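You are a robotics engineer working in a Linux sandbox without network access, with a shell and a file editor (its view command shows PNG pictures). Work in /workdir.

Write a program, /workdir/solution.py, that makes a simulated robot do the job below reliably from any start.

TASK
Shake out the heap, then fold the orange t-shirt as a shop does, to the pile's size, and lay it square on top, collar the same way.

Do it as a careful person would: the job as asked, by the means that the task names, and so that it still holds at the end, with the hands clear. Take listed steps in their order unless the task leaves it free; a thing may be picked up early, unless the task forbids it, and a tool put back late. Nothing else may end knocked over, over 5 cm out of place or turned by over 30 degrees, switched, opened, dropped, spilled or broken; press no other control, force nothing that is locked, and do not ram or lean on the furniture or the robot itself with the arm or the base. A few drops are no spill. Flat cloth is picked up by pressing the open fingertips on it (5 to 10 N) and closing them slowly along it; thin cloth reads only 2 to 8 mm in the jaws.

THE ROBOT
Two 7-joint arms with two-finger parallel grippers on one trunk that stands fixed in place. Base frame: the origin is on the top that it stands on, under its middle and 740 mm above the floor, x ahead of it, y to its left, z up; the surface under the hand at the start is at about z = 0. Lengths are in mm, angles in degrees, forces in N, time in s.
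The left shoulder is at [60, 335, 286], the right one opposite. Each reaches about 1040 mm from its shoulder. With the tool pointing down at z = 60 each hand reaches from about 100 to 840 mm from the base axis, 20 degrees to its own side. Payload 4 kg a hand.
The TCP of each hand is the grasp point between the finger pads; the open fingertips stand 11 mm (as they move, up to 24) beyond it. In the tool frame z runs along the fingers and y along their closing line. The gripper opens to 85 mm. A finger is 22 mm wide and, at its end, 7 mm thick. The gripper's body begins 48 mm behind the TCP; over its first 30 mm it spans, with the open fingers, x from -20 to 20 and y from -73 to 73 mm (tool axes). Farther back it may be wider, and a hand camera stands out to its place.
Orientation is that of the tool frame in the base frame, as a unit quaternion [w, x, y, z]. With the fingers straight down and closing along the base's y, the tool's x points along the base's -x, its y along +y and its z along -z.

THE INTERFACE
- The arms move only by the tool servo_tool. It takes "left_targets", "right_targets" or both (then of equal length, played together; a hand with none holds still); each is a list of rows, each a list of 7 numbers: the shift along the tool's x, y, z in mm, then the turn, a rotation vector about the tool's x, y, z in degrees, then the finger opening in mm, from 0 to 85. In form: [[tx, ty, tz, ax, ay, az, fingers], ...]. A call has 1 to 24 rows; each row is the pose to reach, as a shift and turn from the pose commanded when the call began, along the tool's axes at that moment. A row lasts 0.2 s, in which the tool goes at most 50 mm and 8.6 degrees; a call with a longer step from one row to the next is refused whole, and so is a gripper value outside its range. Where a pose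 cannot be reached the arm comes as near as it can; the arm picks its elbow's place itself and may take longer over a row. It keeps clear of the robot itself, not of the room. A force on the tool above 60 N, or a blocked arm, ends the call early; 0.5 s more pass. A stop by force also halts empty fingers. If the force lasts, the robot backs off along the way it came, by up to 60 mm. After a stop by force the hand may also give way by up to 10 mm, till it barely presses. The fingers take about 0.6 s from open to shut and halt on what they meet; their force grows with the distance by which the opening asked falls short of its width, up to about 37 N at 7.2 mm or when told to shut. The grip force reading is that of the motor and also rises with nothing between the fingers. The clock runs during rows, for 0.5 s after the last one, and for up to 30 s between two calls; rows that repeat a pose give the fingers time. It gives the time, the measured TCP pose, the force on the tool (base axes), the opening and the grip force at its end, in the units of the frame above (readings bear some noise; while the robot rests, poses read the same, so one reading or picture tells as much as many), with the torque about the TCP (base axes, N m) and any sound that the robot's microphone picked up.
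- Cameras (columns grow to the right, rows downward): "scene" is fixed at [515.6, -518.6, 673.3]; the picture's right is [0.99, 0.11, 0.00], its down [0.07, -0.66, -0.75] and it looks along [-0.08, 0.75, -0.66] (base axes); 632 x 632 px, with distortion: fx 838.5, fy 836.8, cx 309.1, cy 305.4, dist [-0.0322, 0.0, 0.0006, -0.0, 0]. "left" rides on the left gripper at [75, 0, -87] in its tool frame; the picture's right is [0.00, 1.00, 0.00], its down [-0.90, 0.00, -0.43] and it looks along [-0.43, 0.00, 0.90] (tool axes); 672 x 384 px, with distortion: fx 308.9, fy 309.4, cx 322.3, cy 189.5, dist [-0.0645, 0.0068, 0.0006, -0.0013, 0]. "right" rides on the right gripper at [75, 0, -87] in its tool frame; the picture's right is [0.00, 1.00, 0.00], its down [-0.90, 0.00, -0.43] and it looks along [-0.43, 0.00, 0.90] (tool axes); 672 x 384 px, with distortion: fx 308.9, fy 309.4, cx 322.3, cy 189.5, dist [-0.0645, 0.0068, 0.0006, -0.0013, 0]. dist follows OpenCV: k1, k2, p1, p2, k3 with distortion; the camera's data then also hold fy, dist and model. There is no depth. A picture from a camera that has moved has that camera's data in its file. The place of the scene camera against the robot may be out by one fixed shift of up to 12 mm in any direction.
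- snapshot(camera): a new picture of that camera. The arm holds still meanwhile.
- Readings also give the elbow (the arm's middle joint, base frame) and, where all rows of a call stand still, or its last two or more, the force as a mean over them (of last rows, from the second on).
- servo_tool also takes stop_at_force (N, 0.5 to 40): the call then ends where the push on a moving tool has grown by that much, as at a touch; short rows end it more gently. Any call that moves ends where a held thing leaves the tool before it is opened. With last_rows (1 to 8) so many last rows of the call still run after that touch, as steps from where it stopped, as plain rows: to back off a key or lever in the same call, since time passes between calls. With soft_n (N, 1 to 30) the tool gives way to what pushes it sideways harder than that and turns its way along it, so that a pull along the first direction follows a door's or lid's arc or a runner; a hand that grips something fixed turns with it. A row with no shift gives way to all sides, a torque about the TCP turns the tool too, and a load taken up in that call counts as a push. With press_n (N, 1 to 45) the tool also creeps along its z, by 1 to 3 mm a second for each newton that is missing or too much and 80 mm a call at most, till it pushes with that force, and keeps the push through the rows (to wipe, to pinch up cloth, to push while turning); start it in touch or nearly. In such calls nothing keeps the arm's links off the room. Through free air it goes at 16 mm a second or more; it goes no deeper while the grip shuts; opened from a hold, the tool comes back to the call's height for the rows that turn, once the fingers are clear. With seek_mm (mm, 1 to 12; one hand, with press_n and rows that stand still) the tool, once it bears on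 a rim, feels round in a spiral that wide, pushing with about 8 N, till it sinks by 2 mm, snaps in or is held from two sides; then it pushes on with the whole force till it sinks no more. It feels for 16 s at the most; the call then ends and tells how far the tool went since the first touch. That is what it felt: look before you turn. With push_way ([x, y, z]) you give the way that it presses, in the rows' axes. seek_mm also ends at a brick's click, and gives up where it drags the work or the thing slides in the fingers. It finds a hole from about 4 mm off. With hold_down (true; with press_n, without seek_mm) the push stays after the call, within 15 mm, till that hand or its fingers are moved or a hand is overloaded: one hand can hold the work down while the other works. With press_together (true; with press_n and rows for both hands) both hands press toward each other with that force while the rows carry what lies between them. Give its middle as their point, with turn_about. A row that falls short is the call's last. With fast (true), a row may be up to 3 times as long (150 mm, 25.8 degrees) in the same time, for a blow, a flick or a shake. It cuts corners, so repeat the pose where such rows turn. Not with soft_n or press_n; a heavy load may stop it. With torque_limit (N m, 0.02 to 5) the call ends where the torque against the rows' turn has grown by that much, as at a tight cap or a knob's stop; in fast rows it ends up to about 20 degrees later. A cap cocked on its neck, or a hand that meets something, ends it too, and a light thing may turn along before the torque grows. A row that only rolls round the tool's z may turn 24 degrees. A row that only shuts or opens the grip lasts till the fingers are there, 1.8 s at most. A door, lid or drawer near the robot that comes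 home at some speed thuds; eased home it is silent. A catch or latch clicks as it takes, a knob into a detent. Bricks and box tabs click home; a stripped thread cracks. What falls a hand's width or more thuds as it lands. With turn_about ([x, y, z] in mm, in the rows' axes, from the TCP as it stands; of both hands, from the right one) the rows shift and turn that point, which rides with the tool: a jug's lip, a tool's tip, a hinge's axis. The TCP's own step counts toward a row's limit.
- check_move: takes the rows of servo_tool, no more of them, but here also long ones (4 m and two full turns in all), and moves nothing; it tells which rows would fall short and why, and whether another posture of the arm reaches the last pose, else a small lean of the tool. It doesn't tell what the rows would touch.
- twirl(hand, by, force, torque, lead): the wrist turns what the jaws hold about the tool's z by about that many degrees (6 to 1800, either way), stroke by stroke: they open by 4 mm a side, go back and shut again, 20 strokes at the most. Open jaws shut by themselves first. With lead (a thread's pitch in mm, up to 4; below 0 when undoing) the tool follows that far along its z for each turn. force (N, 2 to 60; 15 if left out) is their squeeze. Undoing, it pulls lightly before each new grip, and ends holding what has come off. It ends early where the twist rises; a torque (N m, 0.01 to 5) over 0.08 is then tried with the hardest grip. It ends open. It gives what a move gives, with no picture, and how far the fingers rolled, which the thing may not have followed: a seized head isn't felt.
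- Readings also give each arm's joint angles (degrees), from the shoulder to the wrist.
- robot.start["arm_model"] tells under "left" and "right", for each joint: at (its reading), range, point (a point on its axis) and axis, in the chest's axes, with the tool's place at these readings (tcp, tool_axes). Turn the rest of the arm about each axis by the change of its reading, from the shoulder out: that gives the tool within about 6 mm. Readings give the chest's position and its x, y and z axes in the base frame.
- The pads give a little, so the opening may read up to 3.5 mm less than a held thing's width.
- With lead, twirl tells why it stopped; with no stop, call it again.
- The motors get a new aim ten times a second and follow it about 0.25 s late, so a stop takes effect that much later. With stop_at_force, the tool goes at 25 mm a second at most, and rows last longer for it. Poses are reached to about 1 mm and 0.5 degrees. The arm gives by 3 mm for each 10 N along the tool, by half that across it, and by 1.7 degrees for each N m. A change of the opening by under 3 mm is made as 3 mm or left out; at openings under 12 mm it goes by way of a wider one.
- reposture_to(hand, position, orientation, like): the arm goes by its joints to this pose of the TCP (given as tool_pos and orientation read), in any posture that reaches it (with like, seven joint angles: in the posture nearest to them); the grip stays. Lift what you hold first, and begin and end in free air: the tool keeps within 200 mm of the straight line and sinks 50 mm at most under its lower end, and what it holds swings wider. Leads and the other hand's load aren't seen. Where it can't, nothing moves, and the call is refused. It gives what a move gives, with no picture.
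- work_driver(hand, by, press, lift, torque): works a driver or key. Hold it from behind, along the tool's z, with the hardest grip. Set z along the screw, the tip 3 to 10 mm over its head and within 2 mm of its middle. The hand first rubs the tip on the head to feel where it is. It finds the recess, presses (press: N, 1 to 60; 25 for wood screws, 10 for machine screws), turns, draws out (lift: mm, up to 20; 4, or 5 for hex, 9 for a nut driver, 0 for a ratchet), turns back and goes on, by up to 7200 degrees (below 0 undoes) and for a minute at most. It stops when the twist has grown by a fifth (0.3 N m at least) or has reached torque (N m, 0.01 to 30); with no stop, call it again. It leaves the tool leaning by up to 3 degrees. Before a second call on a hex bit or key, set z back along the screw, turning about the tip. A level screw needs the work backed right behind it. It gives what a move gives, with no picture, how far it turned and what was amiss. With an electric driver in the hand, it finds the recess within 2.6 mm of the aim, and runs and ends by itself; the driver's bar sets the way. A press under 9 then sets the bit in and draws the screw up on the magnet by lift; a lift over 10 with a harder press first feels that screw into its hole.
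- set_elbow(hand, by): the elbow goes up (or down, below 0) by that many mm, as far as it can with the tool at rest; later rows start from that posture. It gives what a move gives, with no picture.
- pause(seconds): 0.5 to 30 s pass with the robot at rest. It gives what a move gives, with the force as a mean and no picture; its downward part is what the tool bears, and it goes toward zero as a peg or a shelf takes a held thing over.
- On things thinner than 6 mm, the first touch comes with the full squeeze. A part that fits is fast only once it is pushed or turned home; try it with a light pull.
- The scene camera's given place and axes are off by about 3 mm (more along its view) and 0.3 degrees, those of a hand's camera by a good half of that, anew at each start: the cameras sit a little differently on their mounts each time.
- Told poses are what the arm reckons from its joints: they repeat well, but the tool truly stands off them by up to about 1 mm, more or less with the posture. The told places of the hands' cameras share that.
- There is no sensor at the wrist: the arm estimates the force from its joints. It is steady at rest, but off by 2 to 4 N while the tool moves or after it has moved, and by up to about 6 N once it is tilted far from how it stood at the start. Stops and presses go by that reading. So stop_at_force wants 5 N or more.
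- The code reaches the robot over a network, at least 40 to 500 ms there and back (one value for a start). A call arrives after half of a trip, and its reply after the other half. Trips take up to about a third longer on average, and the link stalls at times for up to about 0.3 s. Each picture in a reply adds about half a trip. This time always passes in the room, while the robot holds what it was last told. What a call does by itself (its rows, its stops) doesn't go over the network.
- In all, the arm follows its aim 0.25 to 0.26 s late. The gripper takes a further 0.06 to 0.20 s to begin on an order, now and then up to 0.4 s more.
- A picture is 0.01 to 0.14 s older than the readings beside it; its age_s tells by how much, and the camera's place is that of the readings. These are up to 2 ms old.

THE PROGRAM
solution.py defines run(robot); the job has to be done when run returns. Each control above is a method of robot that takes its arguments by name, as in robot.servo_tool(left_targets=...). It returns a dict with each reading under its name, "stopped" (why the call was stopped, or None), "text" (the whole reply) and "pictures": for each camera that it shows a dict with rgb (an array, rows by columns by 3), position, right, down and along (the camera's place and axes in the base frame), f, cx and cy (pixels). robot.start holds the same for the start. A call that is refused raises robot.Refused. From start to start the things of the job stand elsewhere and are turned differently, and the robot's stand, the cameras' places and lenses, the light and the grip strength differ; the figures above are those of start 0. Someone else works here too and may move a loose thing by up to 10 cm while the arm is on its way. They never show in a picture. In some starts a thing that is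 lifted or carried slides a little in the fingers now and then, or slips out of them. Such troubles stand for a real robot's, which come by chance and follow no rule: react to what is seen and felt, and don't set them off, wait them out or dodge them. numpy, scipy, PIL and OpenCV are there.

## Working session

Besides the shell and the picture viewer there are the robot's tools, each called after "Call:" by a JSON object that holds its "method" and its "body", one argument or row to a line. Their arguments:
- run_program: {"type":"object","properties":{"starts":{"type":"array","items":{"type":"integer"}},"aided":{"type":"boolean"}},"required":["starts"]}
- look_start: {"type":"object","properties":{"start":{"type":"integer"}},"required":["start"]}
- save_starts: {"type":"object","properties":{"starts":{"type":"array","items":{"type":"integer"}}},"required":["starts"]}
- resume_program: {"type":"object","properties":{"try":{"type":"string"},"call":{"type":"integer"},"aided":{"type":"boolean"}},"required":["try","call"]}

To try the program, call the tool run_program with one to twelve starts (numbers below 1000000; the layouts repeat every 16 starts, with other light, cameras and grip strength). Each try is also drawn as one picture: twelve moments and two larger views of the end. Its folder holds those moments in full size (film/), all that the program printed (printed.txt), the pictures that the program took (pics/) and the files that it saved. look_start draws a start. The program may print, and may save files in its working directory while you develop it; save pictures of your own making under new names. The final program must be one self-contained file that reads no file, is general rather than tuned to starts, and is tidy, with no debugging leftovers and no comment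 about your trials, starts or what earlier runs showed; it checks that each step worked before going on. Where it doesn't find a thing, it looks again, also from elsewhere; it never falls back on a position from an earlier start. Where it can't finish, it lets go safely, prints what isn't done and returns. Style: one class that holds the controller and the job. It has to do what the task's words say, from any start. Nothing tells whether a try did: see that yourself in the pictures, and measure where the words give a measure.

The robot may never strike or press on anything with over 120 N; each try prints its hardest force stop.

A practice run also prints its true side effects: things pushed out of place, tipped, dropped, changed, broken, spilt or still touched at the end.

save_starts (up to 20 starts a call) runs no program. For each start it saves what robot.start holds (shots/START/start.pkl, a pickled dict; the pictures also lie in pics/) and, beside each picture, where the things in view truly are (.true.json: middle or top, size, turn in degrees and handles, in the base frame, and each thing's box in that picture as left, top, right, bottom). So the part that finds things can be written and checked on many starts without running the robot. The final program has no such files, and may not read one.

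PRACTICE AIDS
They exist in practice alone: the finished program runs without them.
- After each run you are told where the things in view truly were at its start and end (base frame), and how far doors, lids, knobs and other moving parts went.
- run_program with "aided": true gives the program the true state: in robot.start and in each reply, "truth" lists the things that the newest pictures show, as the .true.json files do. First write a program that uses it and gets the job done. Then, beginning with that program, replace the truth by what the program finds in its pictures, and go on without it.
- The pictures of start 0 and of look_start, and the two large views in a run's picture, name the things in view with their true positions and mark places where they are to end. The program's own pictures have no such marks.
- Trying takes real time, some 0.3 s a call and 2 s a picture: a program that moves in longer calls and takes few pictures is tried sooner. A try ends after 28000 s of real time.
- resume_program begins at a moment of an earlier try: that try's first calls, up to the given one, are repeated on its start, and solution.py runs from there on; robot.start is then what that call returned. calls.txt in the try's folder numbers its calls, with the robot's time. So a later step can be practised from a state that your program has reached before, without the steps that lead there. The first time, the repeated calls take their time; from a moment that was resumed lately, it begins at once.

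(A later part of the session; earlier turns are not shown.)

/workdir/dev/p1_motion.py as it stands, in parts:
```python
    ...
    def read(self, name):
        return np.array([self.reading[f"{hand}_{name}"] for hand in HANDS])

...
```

View /tmp/v.png

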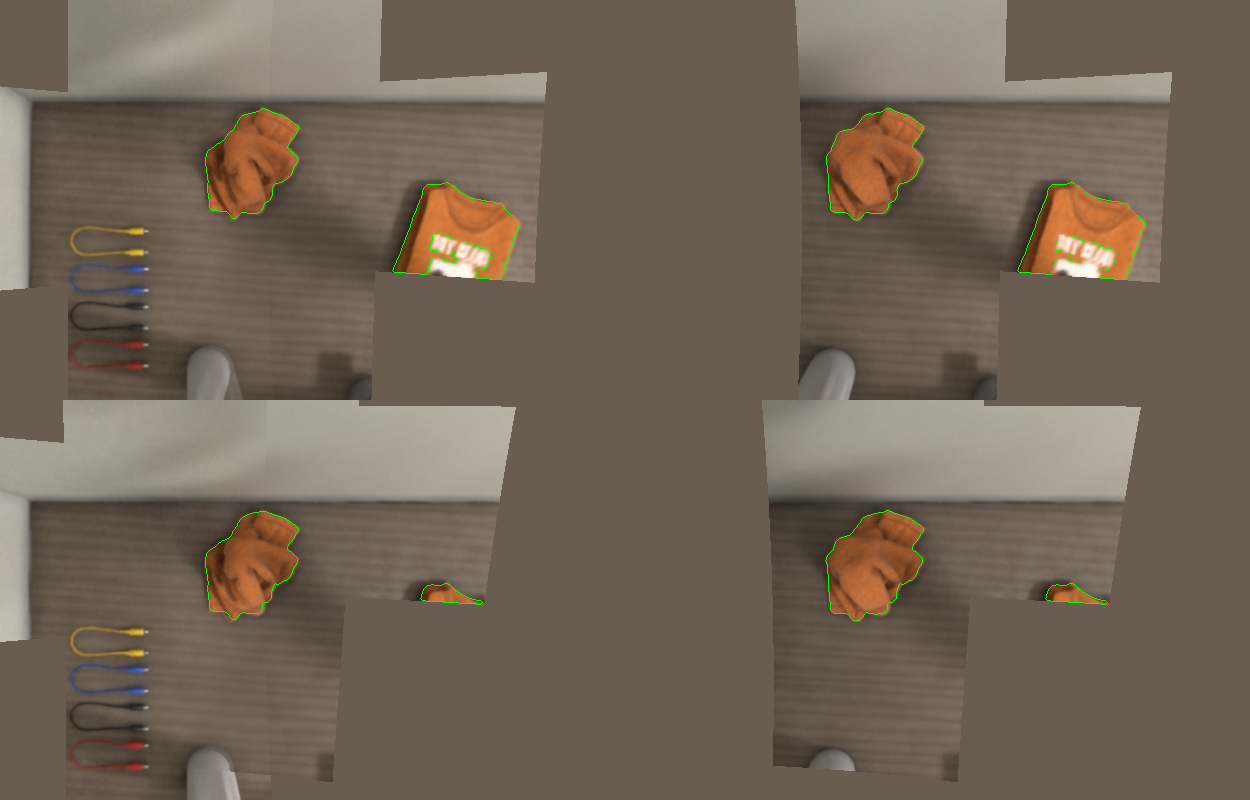

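```bash
cd /workdir/dev; grep -H "^survey" ../runs/018_*/log.txt ../runs/019_*/log.txt ../runs/024_*/log.txt | sed 's/..\/runs\///; s/\/log.txt:survey//' | cut -c1-120; Z=1.2 python stage.py 024 open:0,flap:1,strip:0,packet:0 8 160,169,170,162
```

```text
018_start128 [694. 488.] [ 266.8 -359.3   32.7] [225.9 186. ] 41.72908554801703 [590.   16.5   0. ]
018_start129 [690. 486.] [ 356.9 -365.7   18.4] [226.5 186.7] 40.015804343098026 [590.    0.2   0. ]
018_start130 [742. 538.] [ 343.2 -324.5    9.5] [226.6 184.8] 37.93988763773059 [590.   39.5   0. ]
018_start131 [692. 484.] [ 426.6 -434.5    4.4] [225.5 185.9] 36.90285047008425 [590.  -10.3   0. ]
018_start132 [692. 488.] [ 294.8 -407.    -4.6] [225.6 184.9] 41.298023488990545 [590.  -11.3   0. ]
018_start133 [694. 480.] [ 433.8 -416.7  -14. ] [226.1 185.8] 44.1643136397533 [590.  -12.6   0. ]
018_start134 [692. 434.] [ 285.8 -416.    24.9] [226.9 185.3] 38.60217752242026 [590.  -40.9   0. ]
018_start135 [746. 738.] [ 320.6 -166.9  -10.6] [226.  186.4] 40.7864130022834 [630.  195.6   0. ]
018_start136 [596. 684.] [ 310.5 -149.4  -20. ] [226.7 185.5] 41.00413866783533 [530.  211.3   0. ]
018_start137 [692. 682.] [ 395.8 -206.1  -31. ] [226.  186.2] 41.30785060138286 [626.  189.7   0. ]
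018_start138 [642. 644.] [ 329.6 -204.3   17.4] [226.5 185.5] 38.6223689855684 [576.  153.8   0. ]
018_start139 [744. 436.] [ 464.3 -400.1   -4.3] [227.  186.3] 41.185179022113545 [590.  -45.5   0. ]
019_start140 [692. 438.] [ 341.  -461.6  -10.3] [226.3 185.2] 36.40519737781629 [590.  -57.7   0. ]
019_start141 [740. 634.] [ 428.5 -253.6   34.7] [225.4 186.2] 38.56615996560513 [602.5 106.2   0. ]
019_start142 [694. 486.] [ 368.9 -373.9  -14.4] [226.8 185.6] 38.780935320284115 [590.   -0.7   0. ]
019_start143 [694. 488.] [ 384.3 -372.4  -28. ] [225.9 185.2] 39.67594397113588 [590.    7.2   0. ]
019_start144 [694. 484.] [ 267.5 -359.7   33.1] [225.7 185.5] 38.711425826039424 [590.   15.7   0. ]
019_start145 [694. 486.] [ 357.8 -368.4   18.4] [225.3 186. ] 40.3669820374804 [590.   -3.1   0. ]
019_start146 [742. 534.] [ 340.9 -322.4    8.1] [224.9 185.8] 39.47183995891147 [590.   39.3   0. ]
019_start147 [692. 488.] [ 423.3 -433.9    3.2] [225.5 186.9] 40.79160673794482 [590.   -6.9   0. ]
019_start152 [594. 682.] [ 309.2 -149.   -20. ] [226.7 185.5] 42.725681500418716 [528. 211.   0.]
019_start153 [694. 682.] [ 397.7 -207.3  -32. ] [225.  186.9] 38.643955671897274 [628.  187.5   0. ]
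019_start154 [642. 634.] [ 329.3 -200.4   17.5] [227.2 185.7] 40.8017437707611 [576.  149.5   0. ]
019_start155 [738. 434.] [ 459.3 -399.2   -4.4] [225.  184.8] 37.84602615928002 [590.  -49.7   0. ]
024_start156 [696. 434.] [ 345.4 -460.3  -10.3] [226.  184.8] 42.09156171473923 [590.  -59.5   0. ]
024_start157 [746. 638.] [ 431.2 -252.    35. ] [225.2 187. ] 42.241333115910145 [602.6 106.5   0. ]
024_start158 [694. 486.] [ 368.  -372.4  -14.4] [225.4 185.2] 38.1552877806586 [590.   -0.3   0. ]
024_start159 [694. 488.] [ 383.5 -372.9  -29.1] [225.  187.1] 39.90100796107638 [590.   10.4   0. ]
024_start160 [696. 484.] [ 267.8 -355.8   33.7] [228.3 186.7] 40.9793799271005 [590.   17.6   0. ]
024_start161 [692. 484.] [ 356.8 -365.4   18.4] [224. 186.] 38.05014367886454 [590.    2.7   0. ]
024_start162 [744. 538.] [ 343.4 -323.7    8.1] [224.3 185.6] 36.37897981750618 [590.   40.7   0. ]
024_start163 [694. 486.] [ 426.  -431.3    2.9] [223.4 186.8] 38.53072104906755 [590.   -9.5   0. ]
024_start167 [742. 732.] [ 315.9 -169.8   -9.5] [225.9 185.1] 40.57512356720508 [630.  192.2   0. ]
024_start169 [694. 690.] [ 396.3 -207.8  -31. ] [225.3 186.5] 40.18666576926317 [628.  191.2   0. ]
024_start170 [646. 636.] [ 331.2 -198.5   17.2] [227.1 186.6] 44.004378452730464 [580.  154.9   0. ]
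```

View /tmp/v.png

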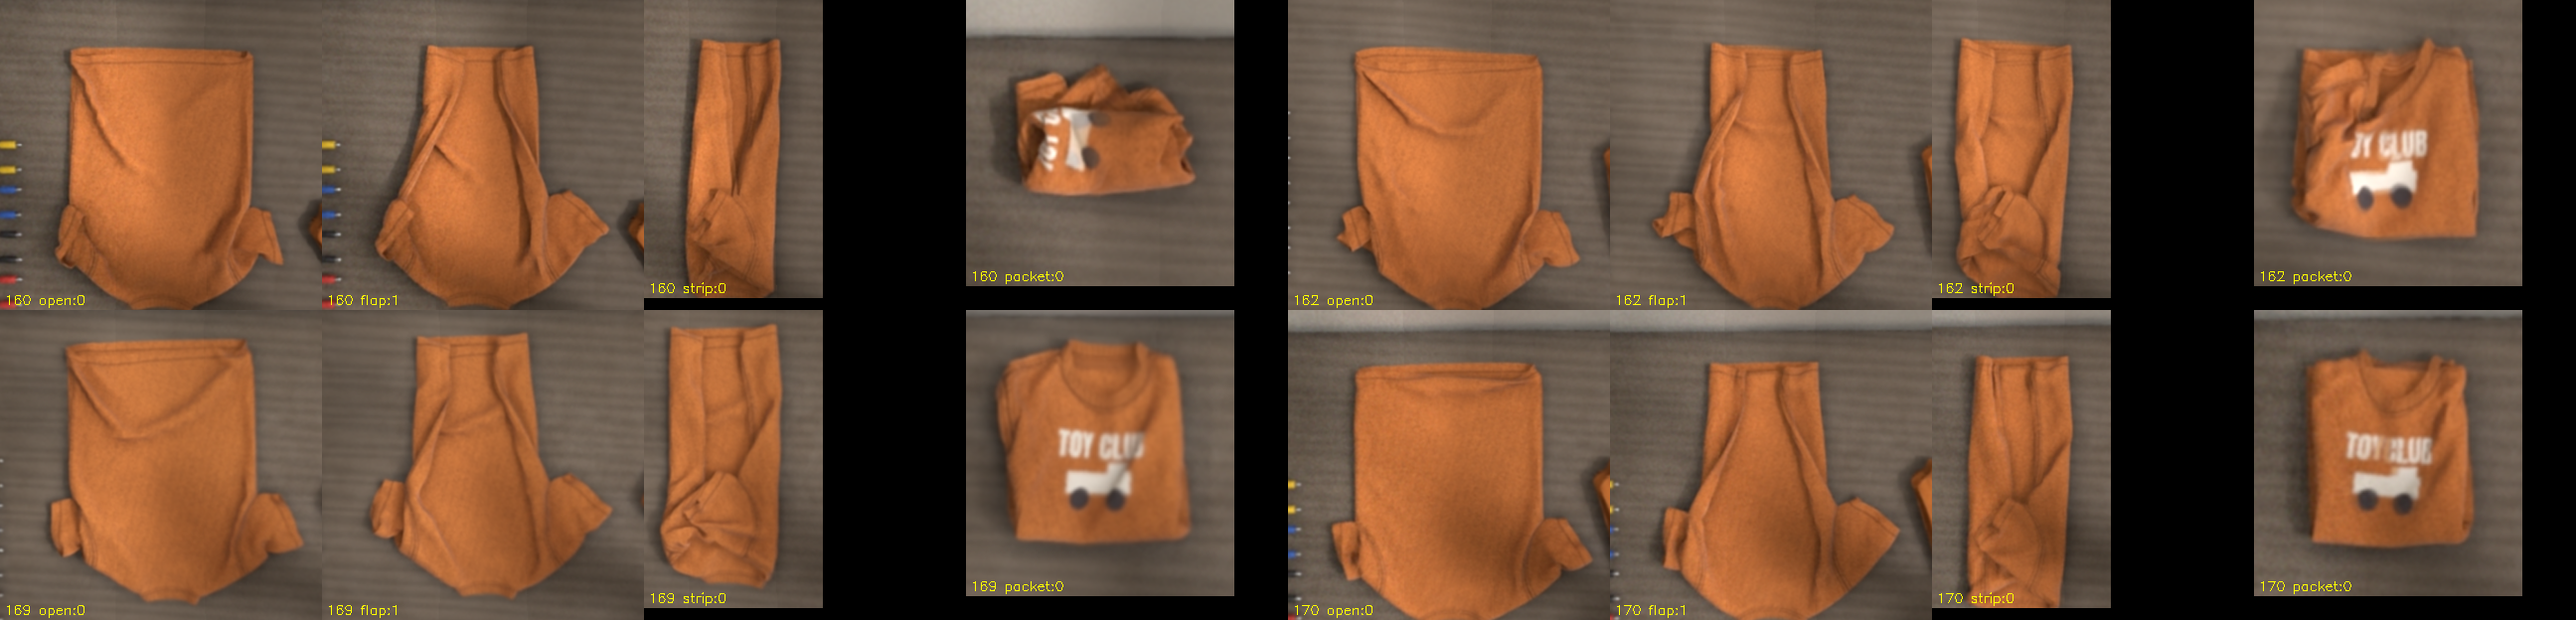

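```bash
cd /workdir/dev; Z=1.15 python stage.py 024 hem:1,open:0,strip:0,packet:0 8 156,157,158,159,160,161,162,163,167,169,170; cp /tmp/v.png /tmp/v1.png;  Z=1.0 python stage.py 018 hem:1,open:0 8
```

```text
(no output)
```

View /tmp/v1.png

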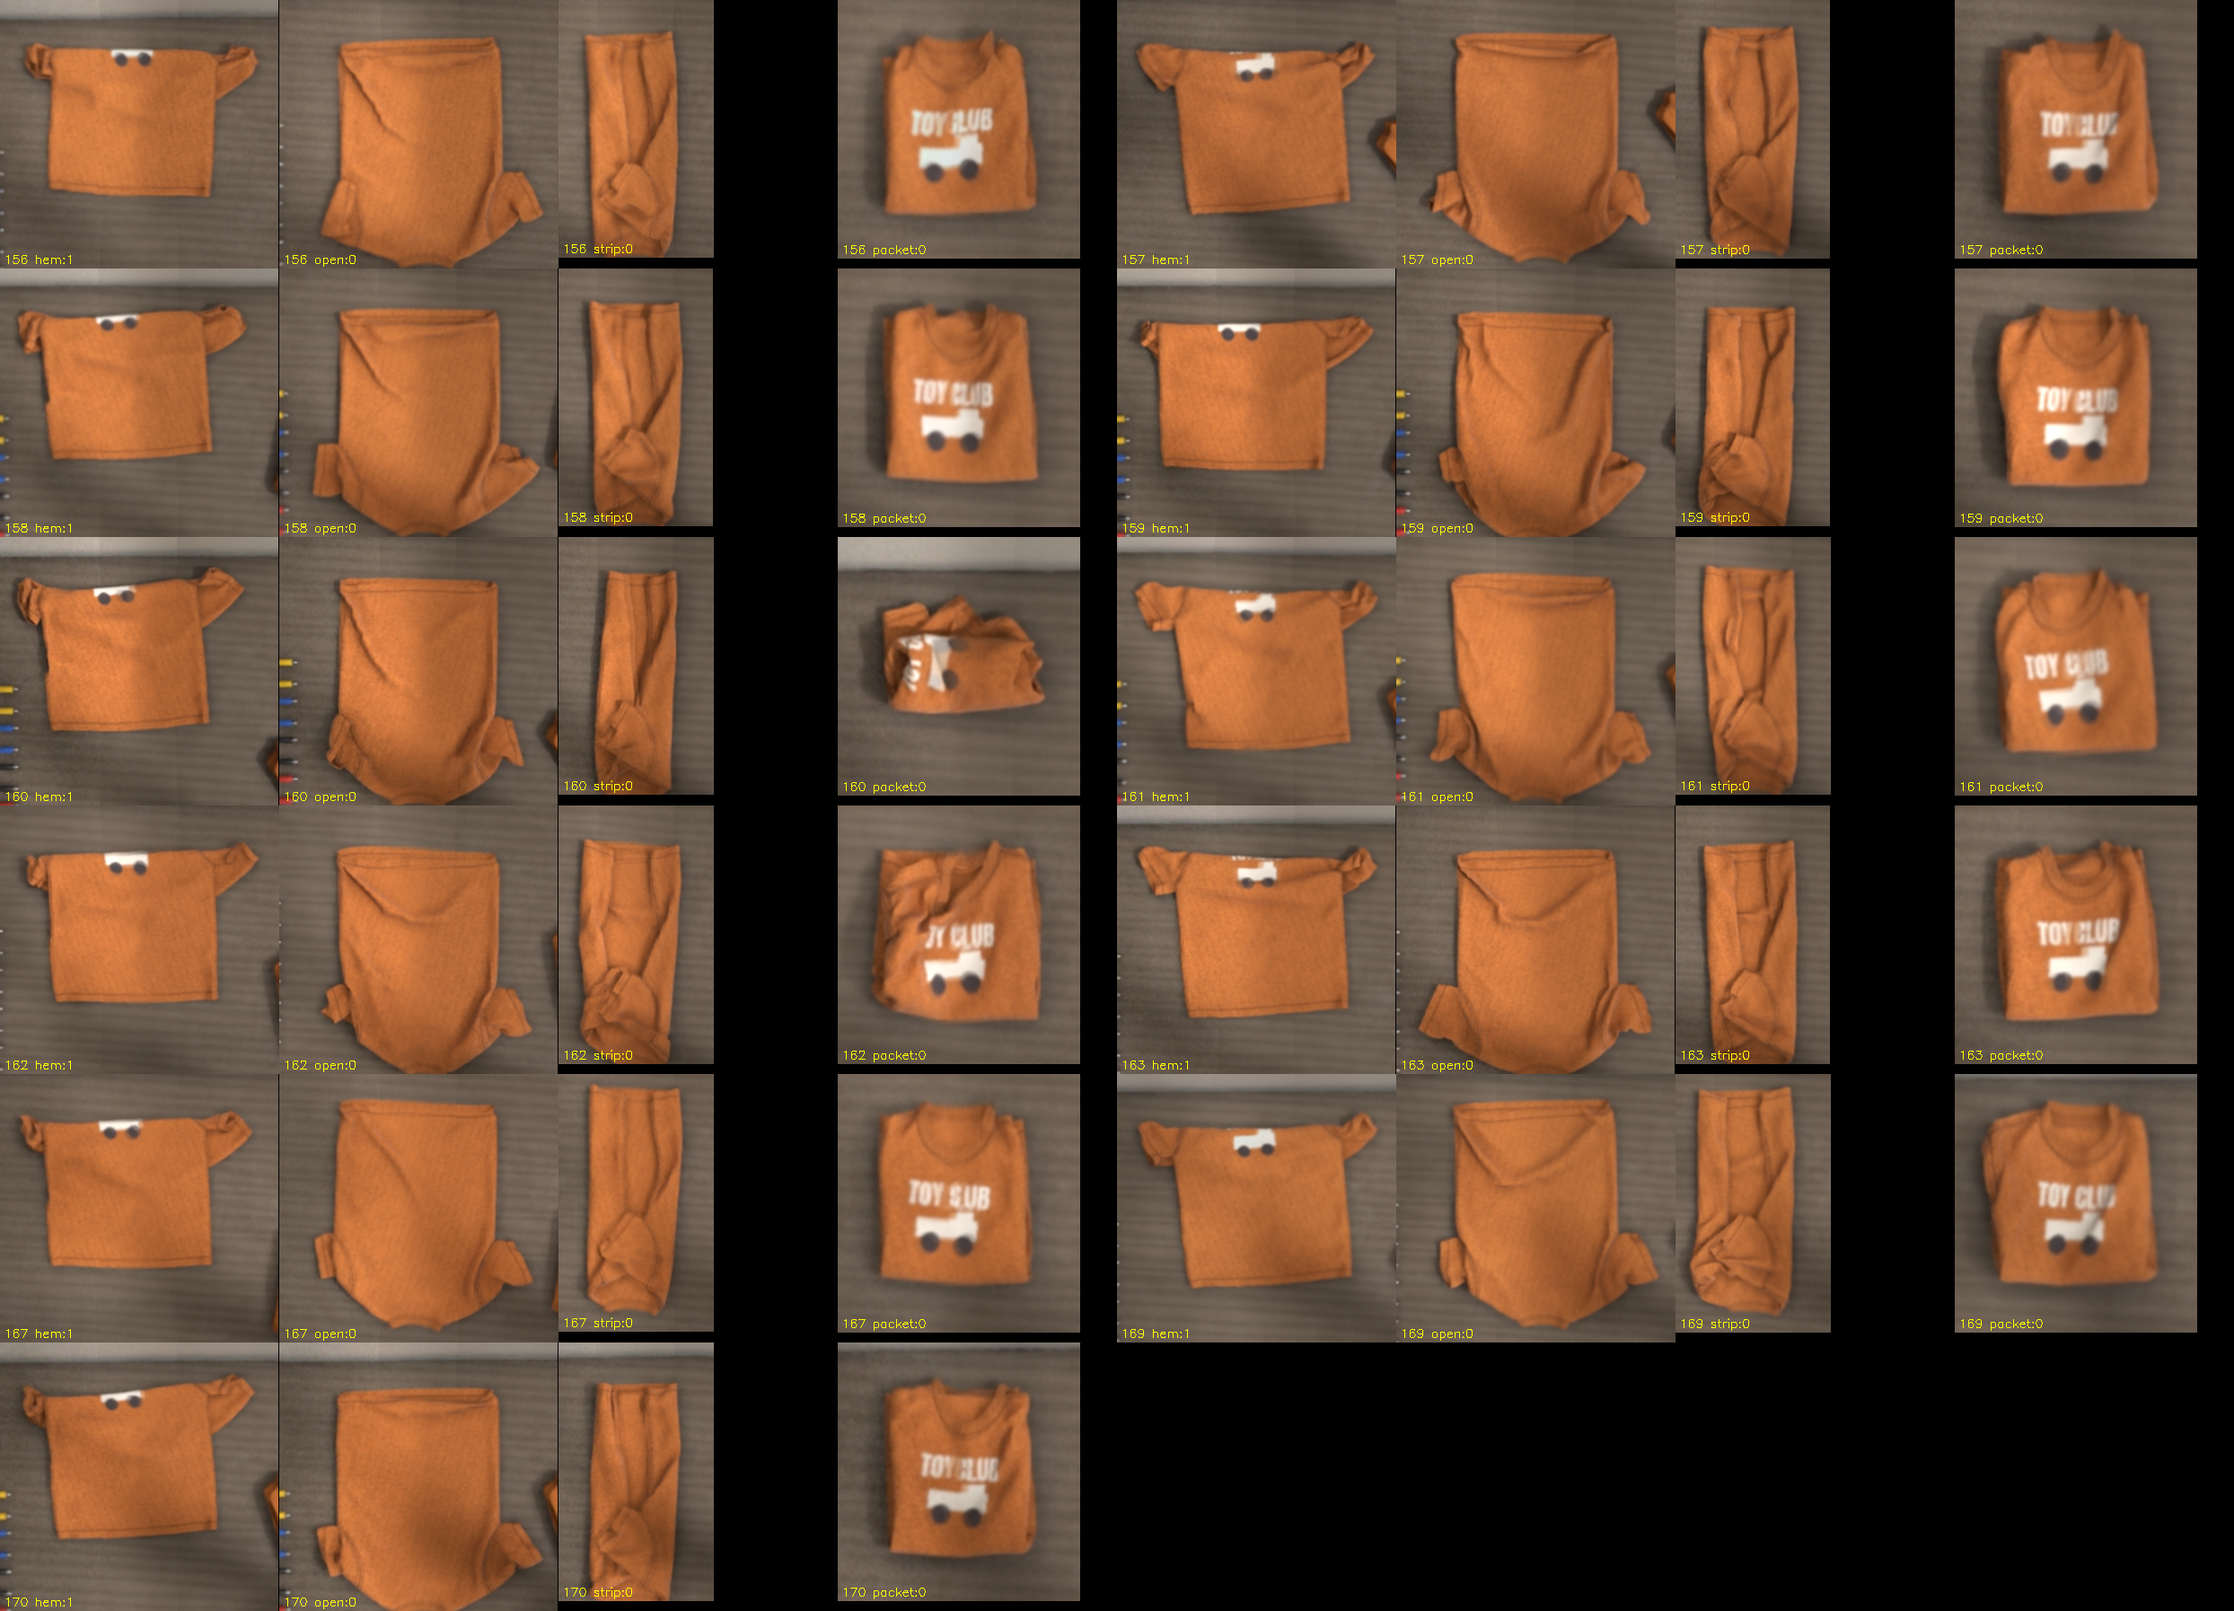

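View /tmp/v.png

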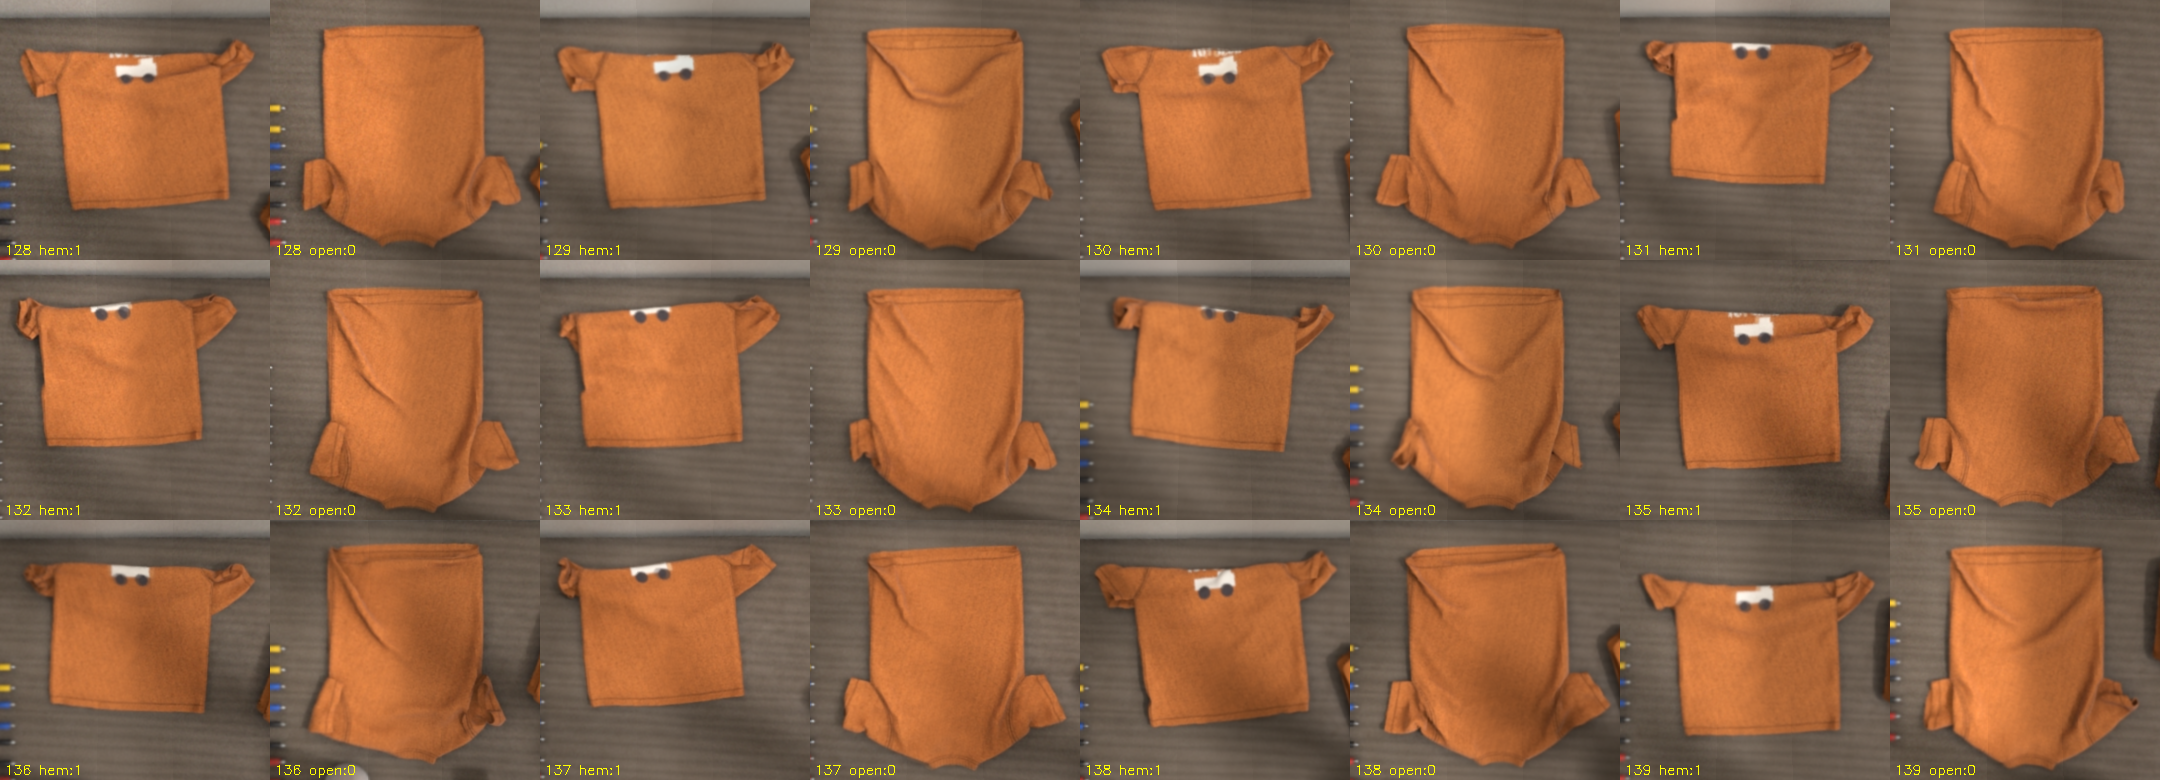

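```bash
cd /workdir/dev; grep -v "truth\|snap" ../runs/024_start160/log.txt | tail -26 | cut -c1-420 | head -16; Z=1.0 python stage.py 024 hem,open,strip 8 160; python - <<'EOF'
import glob,ast,numpy as np
for d in sorted(glob.glob("/workdir/runs/019_*")):
    L=open(d+"/log.txt").read().split("\n"); T=None; o=[]
    for l in L:
        if l.startswith("   truth"): T=ast.literal_eval(l[9:])
        if l.startswith("open"):
            c=np.array(T["own_corners"])[:,:2]; o=[c.tolist(), np.linalg.norm(c[2]-c[3]).round(), T["lies_open"]]; break
    print(d[-3:],*o)
EOF
```

```text
#336 [4748s t=751.8] servo find_shirt/look/hover n=6 | 471,171,460 F0,1,-2 w85.3 E188,335,687 J0,18,-22,59,-2,101,68 | 471,-136,460 F-1,0,0 w85.3 E188,-301,685 J15,18,-6,57,-7,101,68 
#337 [4752s t=753.6] repos shake_out/find_shirt/look/hover/ease_arms n=0 | 471,170,461 F-3,1,-4 w85.3 E181,312,688 J11,17,-5,59,-8,102,72 | 471,-136,460 F-2,0,0 w85.3 E189,-301,685 J15,18,-6,57,-7,101,68 
#338 [4754s t=756.0] repos shake_out/find_shirt/look/hover/ease_arms n=0 | 472,170,461 F-3,2,-4 w85.3 E181,312,688 J11,17,-5,59,-8,102,72 | 471,-134,461 F-1,1,1 w85.3 E210,-341,679 J-2,21,-36,56,4,101,59 
#341 [4759s t=759.1] servo find_shirt/look/hover n=4 | 591,208,461 F-3,0,-2 w85.3 E284,308,641 J7,32,-1,34,-9,108,79 | 591,-96,461 F-1,1,1 w85.3 E303,-301,628 J8,36,-33,33,12,102,60 
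hem [ 529.   -67.  -114.2] 143.67324037551322 False 69280 2
#344 [4768s t=766.0] servo spread/spread_by_hem/pinch n=8 | 642,-114,91 F0,1,-1 w32.1 E434,181,407 J23,74,-68,45,75,79,118 | 415,-11,90 F-1,0,0 w32.1 E166,-66,596 J70,42,45,102,-40,50,-30 
#345 [4775s t=768.0] servo spread/spread_by_hem/pinch n=5 | 642,-113,28 F-1,2,0 w32.1 E443,181,378 J22,78,-64,48,76,73,115 | 414,-11,25 F0,1,2 w32.1 E196,-46,566 J66,48,38,104,-46,42,-26 
#346 [4802s t=770.8] servo spread/spread_by_hem/pinch n=7 | 647,-101,28 F-2,-2,3 w5.1 E444,187,383 J22,77,-64,52,80,72,111 | 421,2,26 F-1,0,5 w4.1 E200,-51,568 J65,47,37,104,-48,40,-24 
#347 [4815s t=772.3] servo spread/spread_by_hem/pinch n=1 | 647,-100,37 F-2,1,-2 w4.9 E442,187,389 J22,77,-64,52,79,73,111 | 421,3,36 F0,0,0 w2.4 E195,-54,574 J65,46,38,104,-47,41,-25 
#348 [4852s t=776.5] servo spread/spread/spread_by_hem n=17 | 472,140,241 F5,6,-4 w4.3 E325,364,611 J-5,40,-65,86,43,85,22 | 426,-33,259 F2,4,2 w2.4 E166,-161,656 J60,28,29,82,-9,76,42 STOP stopped in row 16 (left hand): the force on the tool passed its limit at 107 N (the readings are from after the stop) (hand on the other arm); the commanded pose is now the measured one
Interrupted: stopped in row 16 (left hand): the force on the tool passed its limit at 107 N (the readings are from after the stop) (hand on the other arm); the commanded pose is now the measured one
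#349 [4885s t=781.3] servo put_down/put_down/shake_and_lay n=8 | 318,102,490 F8,0,-9 w4.3 E204,323,681 J7,21,-71,61,28,119,19 | 277,-67,502 F-9,2,5 w2.4 E126,-300,700 J30,10,-32,61,9,114,16 
#350 [4901s t=783.7] servo put_down/put_down/shake_and_lay n=6 | 317,101,515 F8,-8,-6 w4.3 E188,325,687 J7,18,-71,58,29,120,20 | 275,-66,526 F-11,9,4 w2.4 E120,-302,701 J31,9,-32,57,11,115,17 
#351 [4946s t=789.3] servo put_down/put_down/shake_and_lay n=24 | 590,102,39 F-2,0,-11 w4.9 E432,285,477 J8,64,-47,72,55,72,24 | 542,-70,48 F-3,1,10 w2.4 E367,-224,553 J20,51,-18,81,22,53,27 
#352 [4974s t=792.9] servo put_down/shake_and_lay/let_go n=7 | 628,104,104 F10,1,-14 w25.7 E459,337,418 J0,72,-79,69,82,93,16 | 576,-68,110 F-12,1,11 w26.5 E359,-234,566 J19,49,-20,72,21,63,32 
#353 [4979s t=794.0] servo attempt/put_down/put_down n=1 | 628,104,104 F10,1,-13 w25.7 E459,336,419 J1,72,-79,69,82,93,16 | 576,-68,111 F-12,1,11 w26.5 E359,-234,566 J19,49,-20,72,21,63,32 
140 [[577, 87], [582, -203], [244, -231], [236, 136]] 367.0 0.87
141 [[595, 253], [602, -41], [258, -121], [253, 303]] 424.0 0.91
142 [[581, 150], [585, -151], [234, -214], [232, 186]] 400.0 0.91
143 [[591, 160], [593, -138], [255, -210], [241, 191]] 401.0 0.92
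144 [[584, 161], [594, -135], [248, -210], [250, 189]] 399.0 0.9
145 [[581, 143], [580, -148], [236, -219], [258, 188]] 408.0 0.89
146 [[575, 187], [584, -107], [234, -157], [252, 252]] 409.0 0.9
147 [[583, 140], [582, -158], [246, -239], [236, 144]] 383.0 0.93
152 [[522, 355], [528, 58], [176, 2], [164, 352]] 350.0 0.88
153 [[627, 340], [621, 36], [305, -19], [312, 333]] 352.0 0.9
154 [[559, 297], [570, 4], [230, -49], [249, 315]] 364.0 0.9
155 [[580, 101], [594, -192], [256, -279], [252, 142]] 421.0 0.93
```

View /tmp/v.png

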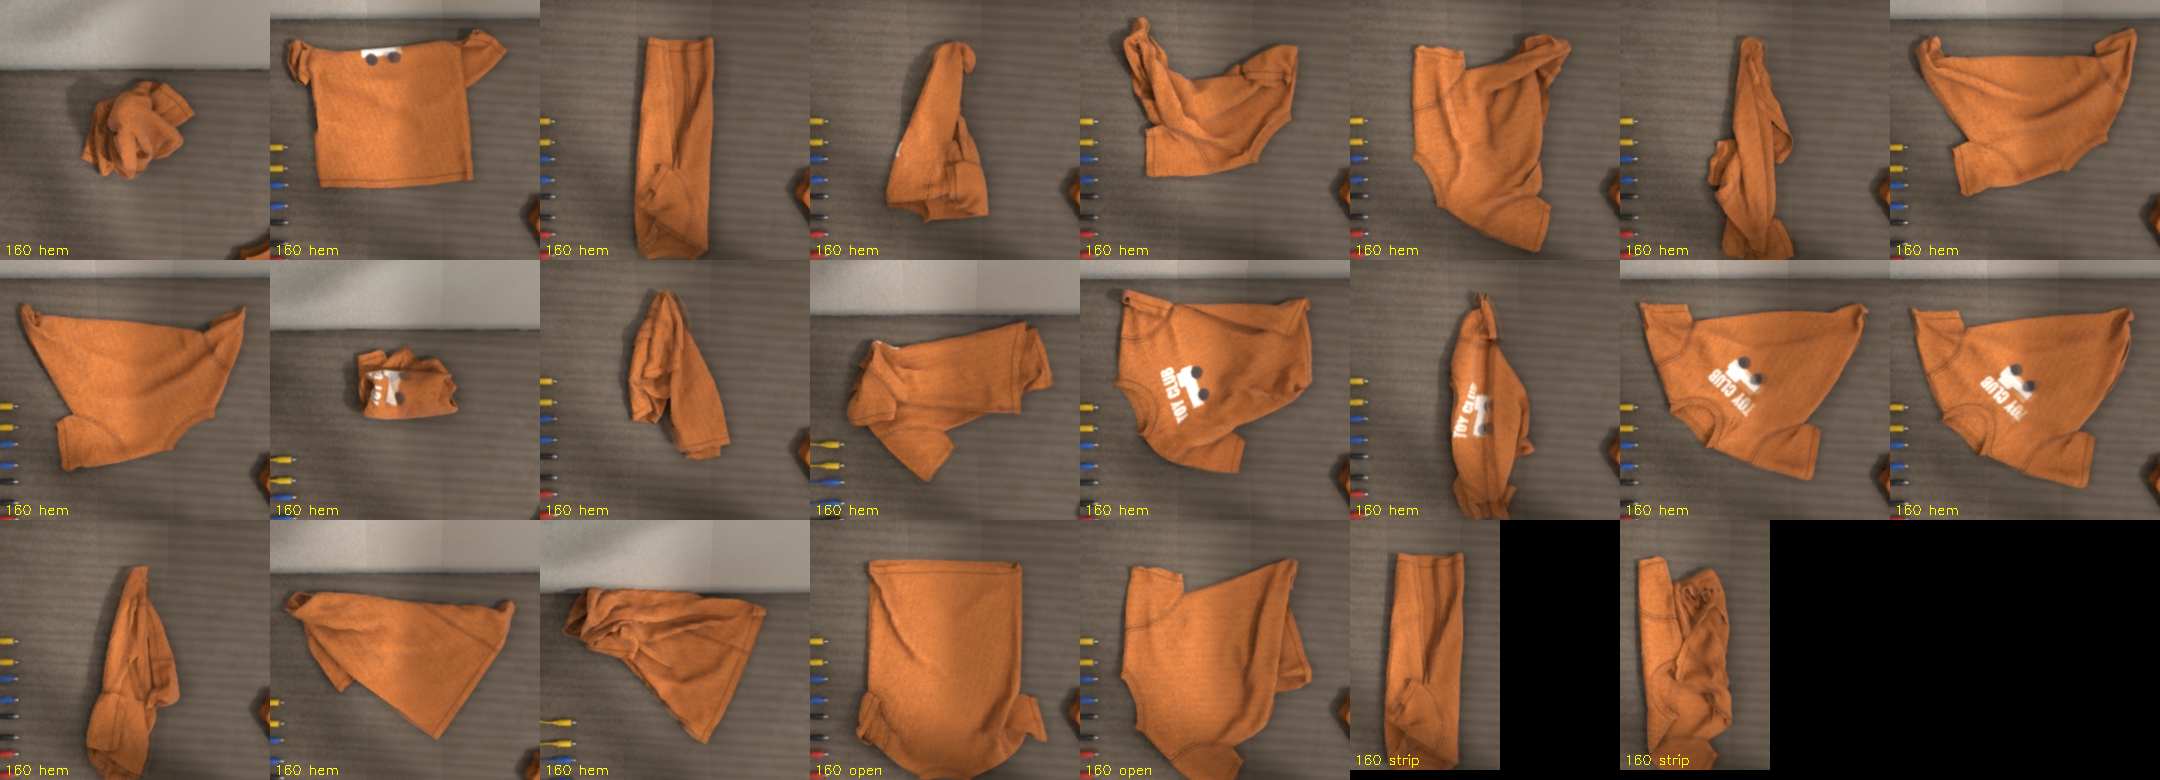

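```bash
cd /workdir/dev; grep "^hem\|^tip\|shake_and_lay n=2\|shake_and_lay n=6\|pinch n=1 \|^open\|spread_by_ends n=" ../runs/024_start160/log.txt | grep -v "turn_" | sed -E 's/ E[-0-9,]+ J[-0-9,]+//g; s/\[[0-9]+s t=[0-9.]+\] servo //; s/STOP.*/STOP/; s/ [a-z_]+\/[a-z_]+\// /' | cut -c1-140 | sed -n 14,110p
```

```text
hem None 0 False 61624 2
tip (array([507.7,  66.1]), 23.25565910220191)
#74 pinch n=1 | 490,58,38 F-2,2,-3 w4.9 | 362,-221,136 F-1,0,0 w0.0 
#76 shake_and_lay n=6 | 299,19,520 F-1,1,-4 w4.9 | 439,-232,325 F-1,1,1 w0.0 
#77 shake_and_lay n=24 | 566,18,40 F-3,3,0 w4.9 | 439,-232,325 F-1,1,0 w0.0 
hem [421.  -47.  -83.5] 168.0773631397161 False 44524 0
#85 pinch n=1 | 570,-10,38 F-1,1,0 w4.9 | 268,-45,37 F-1,0,0 w3.5 
#88 shake_and_lay n=6 | 299,168,520 F-2,-1,-1 w4.9 | 300,-132,519 F-1,-1,0 w3.5 
#89 shake_and_lay n=24 | 566,168,41 F-2,-1,0 w4.9 | 566,-132,40 F0,0,0 w3.5 
hem [461.  174.  101.1] 135.51752654177244 False 64144 1
#97 pinch n=1 | 348,132,36 F-2,0,-3 w4.3 | 578,176,37 F-1,0,0 w3.2 
#100 shake_and_lay n=6 | 300,135,520 F-1,0,0 w3.2 | 300,-100,520 F-1,-1,-1 w2.7 
#101 shake_and_lay n=24 | 566,136,41 F-2,1,0 w3.2 | 566,-100,41 F-2,1,0 w2.7 
hem None 0 False 91672 2
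tip (array([ 583.4, -135.7]), -39.89670674647911)
#110 pinch n=1 | 364,157,135 F-2,1,-2 w0.0 | 569,-123,38 F-2,0,0 w4.3 
#112 shake_and_lay n=6 | 440,268,325 F-4,-1,-2 w0.0 | 299,17,519 F0,1,-1 w4.1 
#113 shake_and_lay n=24 | 440,268,325 F-4,-1,-1 w0.0 | 566,18,41 F-1,-1,0 w4.1 
hem None 0 False 46056 0
#121 pinch n=1 | 575,25,38 F-2,2,-3 w5.7 | 181,-10,38 F-1,2,1 w3.2 
#122 spread_by_ends n=16 | 300,214,464 F0,1,-3 w5.7 | 300,-178,465 F-1,0,-1 w3.2 
#123 spread_by_ends n=5 | 300,230,465 F-1,-2,-2 w5.7 | 300,-194,464 F-1,1,-1 w3.2 
#124 shake_and_lay n=2 | 300,227,495 F-2,0,-3 w5.7 | 300,-191,494 F-1,1,-1 w3.2 
#125 shake_and_lay n=6 | 300,227,520 F-2,2,-2 w5.7 | 300,-190,519 F0,1,0 w3.2 
#126 shake_and_lay n=21 | 616,227,41 F-6,2,-2 w5.1 | 616,-190,40 F-1,1,1 w3.2 
hem None 0 False 86260 1
#135 pinch n=1 | 631,198,38 F-2,1,-1 w4.9 | 646,-177,38 F-1,1,0 w4.3 
#136 spread_by_ends n=16 | 299,203,464 F0,2,-2 w4.9 | 300,-167,465 F0,0,0 w4.3 
#137 spread_by_ends n=7 | 300,230,464 F-4,-1,-3 w4.9 | 300,-194,465 F-1,2,0 w4.3 
#138 shake_and_lay n=2 | 300,227,495 F-2,1,-3 w4.9 | 300,-192,495 F-1,1,0 w4.3 
#139 shake_and_lay n=6 | 300,227,520 F-3,1,-4 w4.9 | 299,-191,520 F-1,1,-1 w4.3 
#140 shake_and_lay n=21 | 616,226,41 F-3,1,-1 w4.9 | 616,-191,40 F0,0,0 w4.3 
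hem [473. 195. 104.] 170.01764614298128 False 92728 2
#148 pinch n=1 | 328,139,36 F-2,1,-2 w4.9 | 619,212,37 F-1,-1,-1 w5.1 
#151 shake_and_lay n=6 | 300,170,519 F0,1,-4 w4.9 | 300,-134,520 F-1,0,-1 w4.3 
#152 shake_and_lay n=24 | 566,170,40 F-3,2,0 w4.9 | 566,-133,40 F-1,1,1 w4.3 
open [579.6  35.3   4.5] 458.9165291045868 339.9051657099715
hem None 0 True 22304 3
tip (array([533.5,  93.7]), 131.037041793781)
#220 pinch n=1 | 546,80,42 F0,3,-2 w5.1 | 392,-202,135 F-1,-1,0 w0.0 
#222 shake_and_lay n=6 | 299,19,521 F-3,2,-2 w3.5 | 440,-232,325 F-1,0,0 w0.0 
#223 shake_and_lay n=24 | 566,17,41 F-1,2,0 w3.5 | 440,-232,325 F-1,0,0 w0.0 
hem None 0 False 39496 0
#232 pinch n=1 | 586,34,38 F-2,1,-2 w6.5 | 310,-47,39 F-2,1,1 w3.5 
#233 spread_by_ends n=15 | 300,159,465 F-1,2,-2 w6.5 | 300,-123,465 F0,0,0 w3.5 
#234 spread_by_ends n=18 | 300,191,464 F-1,-1,-1 w6.8 | 300,-156,466 F-1,4,1 w4.3 STOP
#235 shake_and_lay n=2 | 300,182,496 F-3,2,-2 w6.5 | 300,-147,494 F-2,2,-1 w4.1 
#236 shake_and_lay n=6 | 301,181,520 F-2,0,-3 w6.5 | 300,-146,519 F-1,3,0 w3.5 
#237 shake_and_lay n=21 | 614,187,40 F-3,-1,-1 w6.5 | 615,-150,39 F-2,3,0 w4.3 
hem None 0 False 72724 1
#249 pinch n=1 | 389,80,36 F-3,1,-4 w4.1 | 604,-130,38 F-1,2,-1 w4.3 
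#250 spread_by_ends n=15 | 300,165,466 F-1,2,-3 w4.1 | 300,-128,465 F-1,1,-1 w4.3 
#251 spread_by_ends n=17 | 300,197,466 F-3,-1,-2 w4.9 | 301,-161,465 F0,4,0 w3.5 STOP
#252 shake_and_lay n=2 | 300,186,495 F-2,2,-3 w4.3 | 299,-152,495 F-1,2,0 w3.5 
#253 shake_and_lay n=6 | 299,186,520 F-2,2,-2 w4.3 | 299,-152,520 F0,2,0 w3.5 
#254 shake_and_lay n=21 | 616,193,41 F-2,1,-2 w4.3 | 615,-154,41 F-1,1,1 w3.5 
hem None 0 True 101764 2
tip (array([652.6, 186.4]), 47.094802890862915)
#262 pinch n=1 | 630,186,37 F-2,1,-3 w4.3 | 366,-110,134 F-2,1,0 w0.0 
#264 shake_and_lay n=6 | 301,18,519 F-2,3,-4 w4.3 | 439,-234,325 F-1,2,0 w0.0 
#265 shake_and_lay n=24 | 569,24,40 F-3,2,-1 w4.3 | 439,-234,325 F-1,2,0 w0.0 
hem None 0 True 48156 0
#273 pinch n=1 | 578,26,37 F0,0,-2 w4.9 | 182,0,37 F-1,0,0 w2.4 
#274 spread_by_ends n=17 | 299,212,465 F-1,2,-2 w4.9 | 299,-178,466 F-2,1,0 w2.4 
#275 spread_by_ends n=5 | 300,230,466 F-2,0,-1 w4.9 | 299,-196,465 F-1,3,1 w2.4 
#276 shake_and_lay n=2 | 300,226,495 F-1,2,-4 w4.9 | 299,-193,495 F-1,2,-1 w2.4 
#277 shake_and_lay n=6 | 300,226,520 F-2,3,-2 w4.9 | 299,-192,520 F-2,2,0 w2.4 
#278 shake_and_lay n=21 | 616,233,41 F-2,4,-2 w4.9 | 615,-194,41 F-1,0,0 w2.4 
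hem None 0 True 101996 1
#287 pinch n=1 | 629,224,37 F0,3,-2 w4.3 | 624,-174,38 F0,0,-1 w3.5 
#288 spread_by_ends n=15 | 299,211,464 F-2,1,-4 w4.3 | 300,-176,465 F0,0,0 w4.1 
#289 spread_by_ends n=5 | 300,231,465 F-2,0,-1 w4.3 | 300,-194,464 F-1,1,-1 w4.1 
#290 shake_and_lay n=2 | 300,227,495 F-2,1,-2 w4.3 | 300,-191,495 F0,0,0 w4.1 
#291 shake_and_lay n=6 | 300,227,520 F-3,-1,-1 w4.3 | 300,-191,520 F0,2,0 w4.1 
#292 shake_and_lay n=21 | 616,233,41 F-1,1,-2 w4.3 | 616,-191,40 F-1,2,0 w4.1 
hem None 0 True 104980 2
tip (array([ 621.1, -180.8]), -54.707646507879424)
#300 pinch n=1 | 370,119,134 F-1,3,-1 w0.0 | 604,-168,38 F0,1,0 w2.7 
#302 shake_and_lay n=6 | 440,271,325 F-3,0,-3 w0.0 | 299,16,520 F0,1,0 w2.7 
#303 shake_and_lay n=24 | 440,271,326 F-2,0,-3 w0.0 | 566,18,40 F-2,0,0 w2.7 
hem None 0 False 45780 0
#311 pinch n=1 | 187,52,36 F-3,1,-1 w1.9 | 558,11,37 F-2,1,0 w4.9 
#312 spread_by_ends n=15 | 300,204,465 F-1,1,-4 w2.4 | 300,-168,465 F1,0,0 w4.9 
#313 spread_by_ends n=7 | 300,231,464 F-1,-1,-3 w2.4 | 300,-194,464 F0,2,0 w4.9 
#314 shake_and_lay n=2 | 299,228,495 F0,1,-2 w2.4 | 300,-192,495 F-1,2,-1 w4.9 
#315 shake_and_lay n=6 | 300,227,520 F-2,1,-2 w2.4 | 300,-191,520 F0,1,0 w4.9 
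#316 shake_and_lay n=21 | 616,234,41 F-1,0,0 w2.4 | 616,-191,40 F-2,2,1 w4.9 
hem None 0 False 77224 1
#329 pinch n=1 | 618,224,36 F-1,-1,-2 w4.3 | 391,-37,37 F-1,0,0 w4.3 
#330 spread_by_ends n=15 | 300,188,465 F0,2,-3 w4.3 | 300,-153,465 F-1,0,0 w4.1 
#331 spread_by_ends n=11 | 300,210,465 F-2,-2,-3 w3.2 | 300,-174,465 F-1,4,0 w4.9 STOP
#332 shake_and_lay n=2 | 300,201,495 F-1,2,-3 w3.2 | 300,-166,494 F-1,2,1 w4.3 
#333 shake_and_lay n=6 | 301,200,520 F-2,-1,-2 w3.2 | 300,-166,520 F-1,1,1 w4.3 
#334 shake_and_lay n=21 | 615,201,40 F-3,0,-1 w3.2 | 615,-168,40 F0,1,1 w4.3 
hem [ 529.   -67.  -114.2] 143.67324037551322 False 69280 2
#347 pinch n=1 | 647,-100,37 F-2,1,-2 w4.9 | 421,3,36 F0,0,0 w2.4 
#350 shake_and_lay n=6 | 317,101,515 F8,-8,-6 w4.3 | 275,-66,526 F-11,9,4 w2.4 
```

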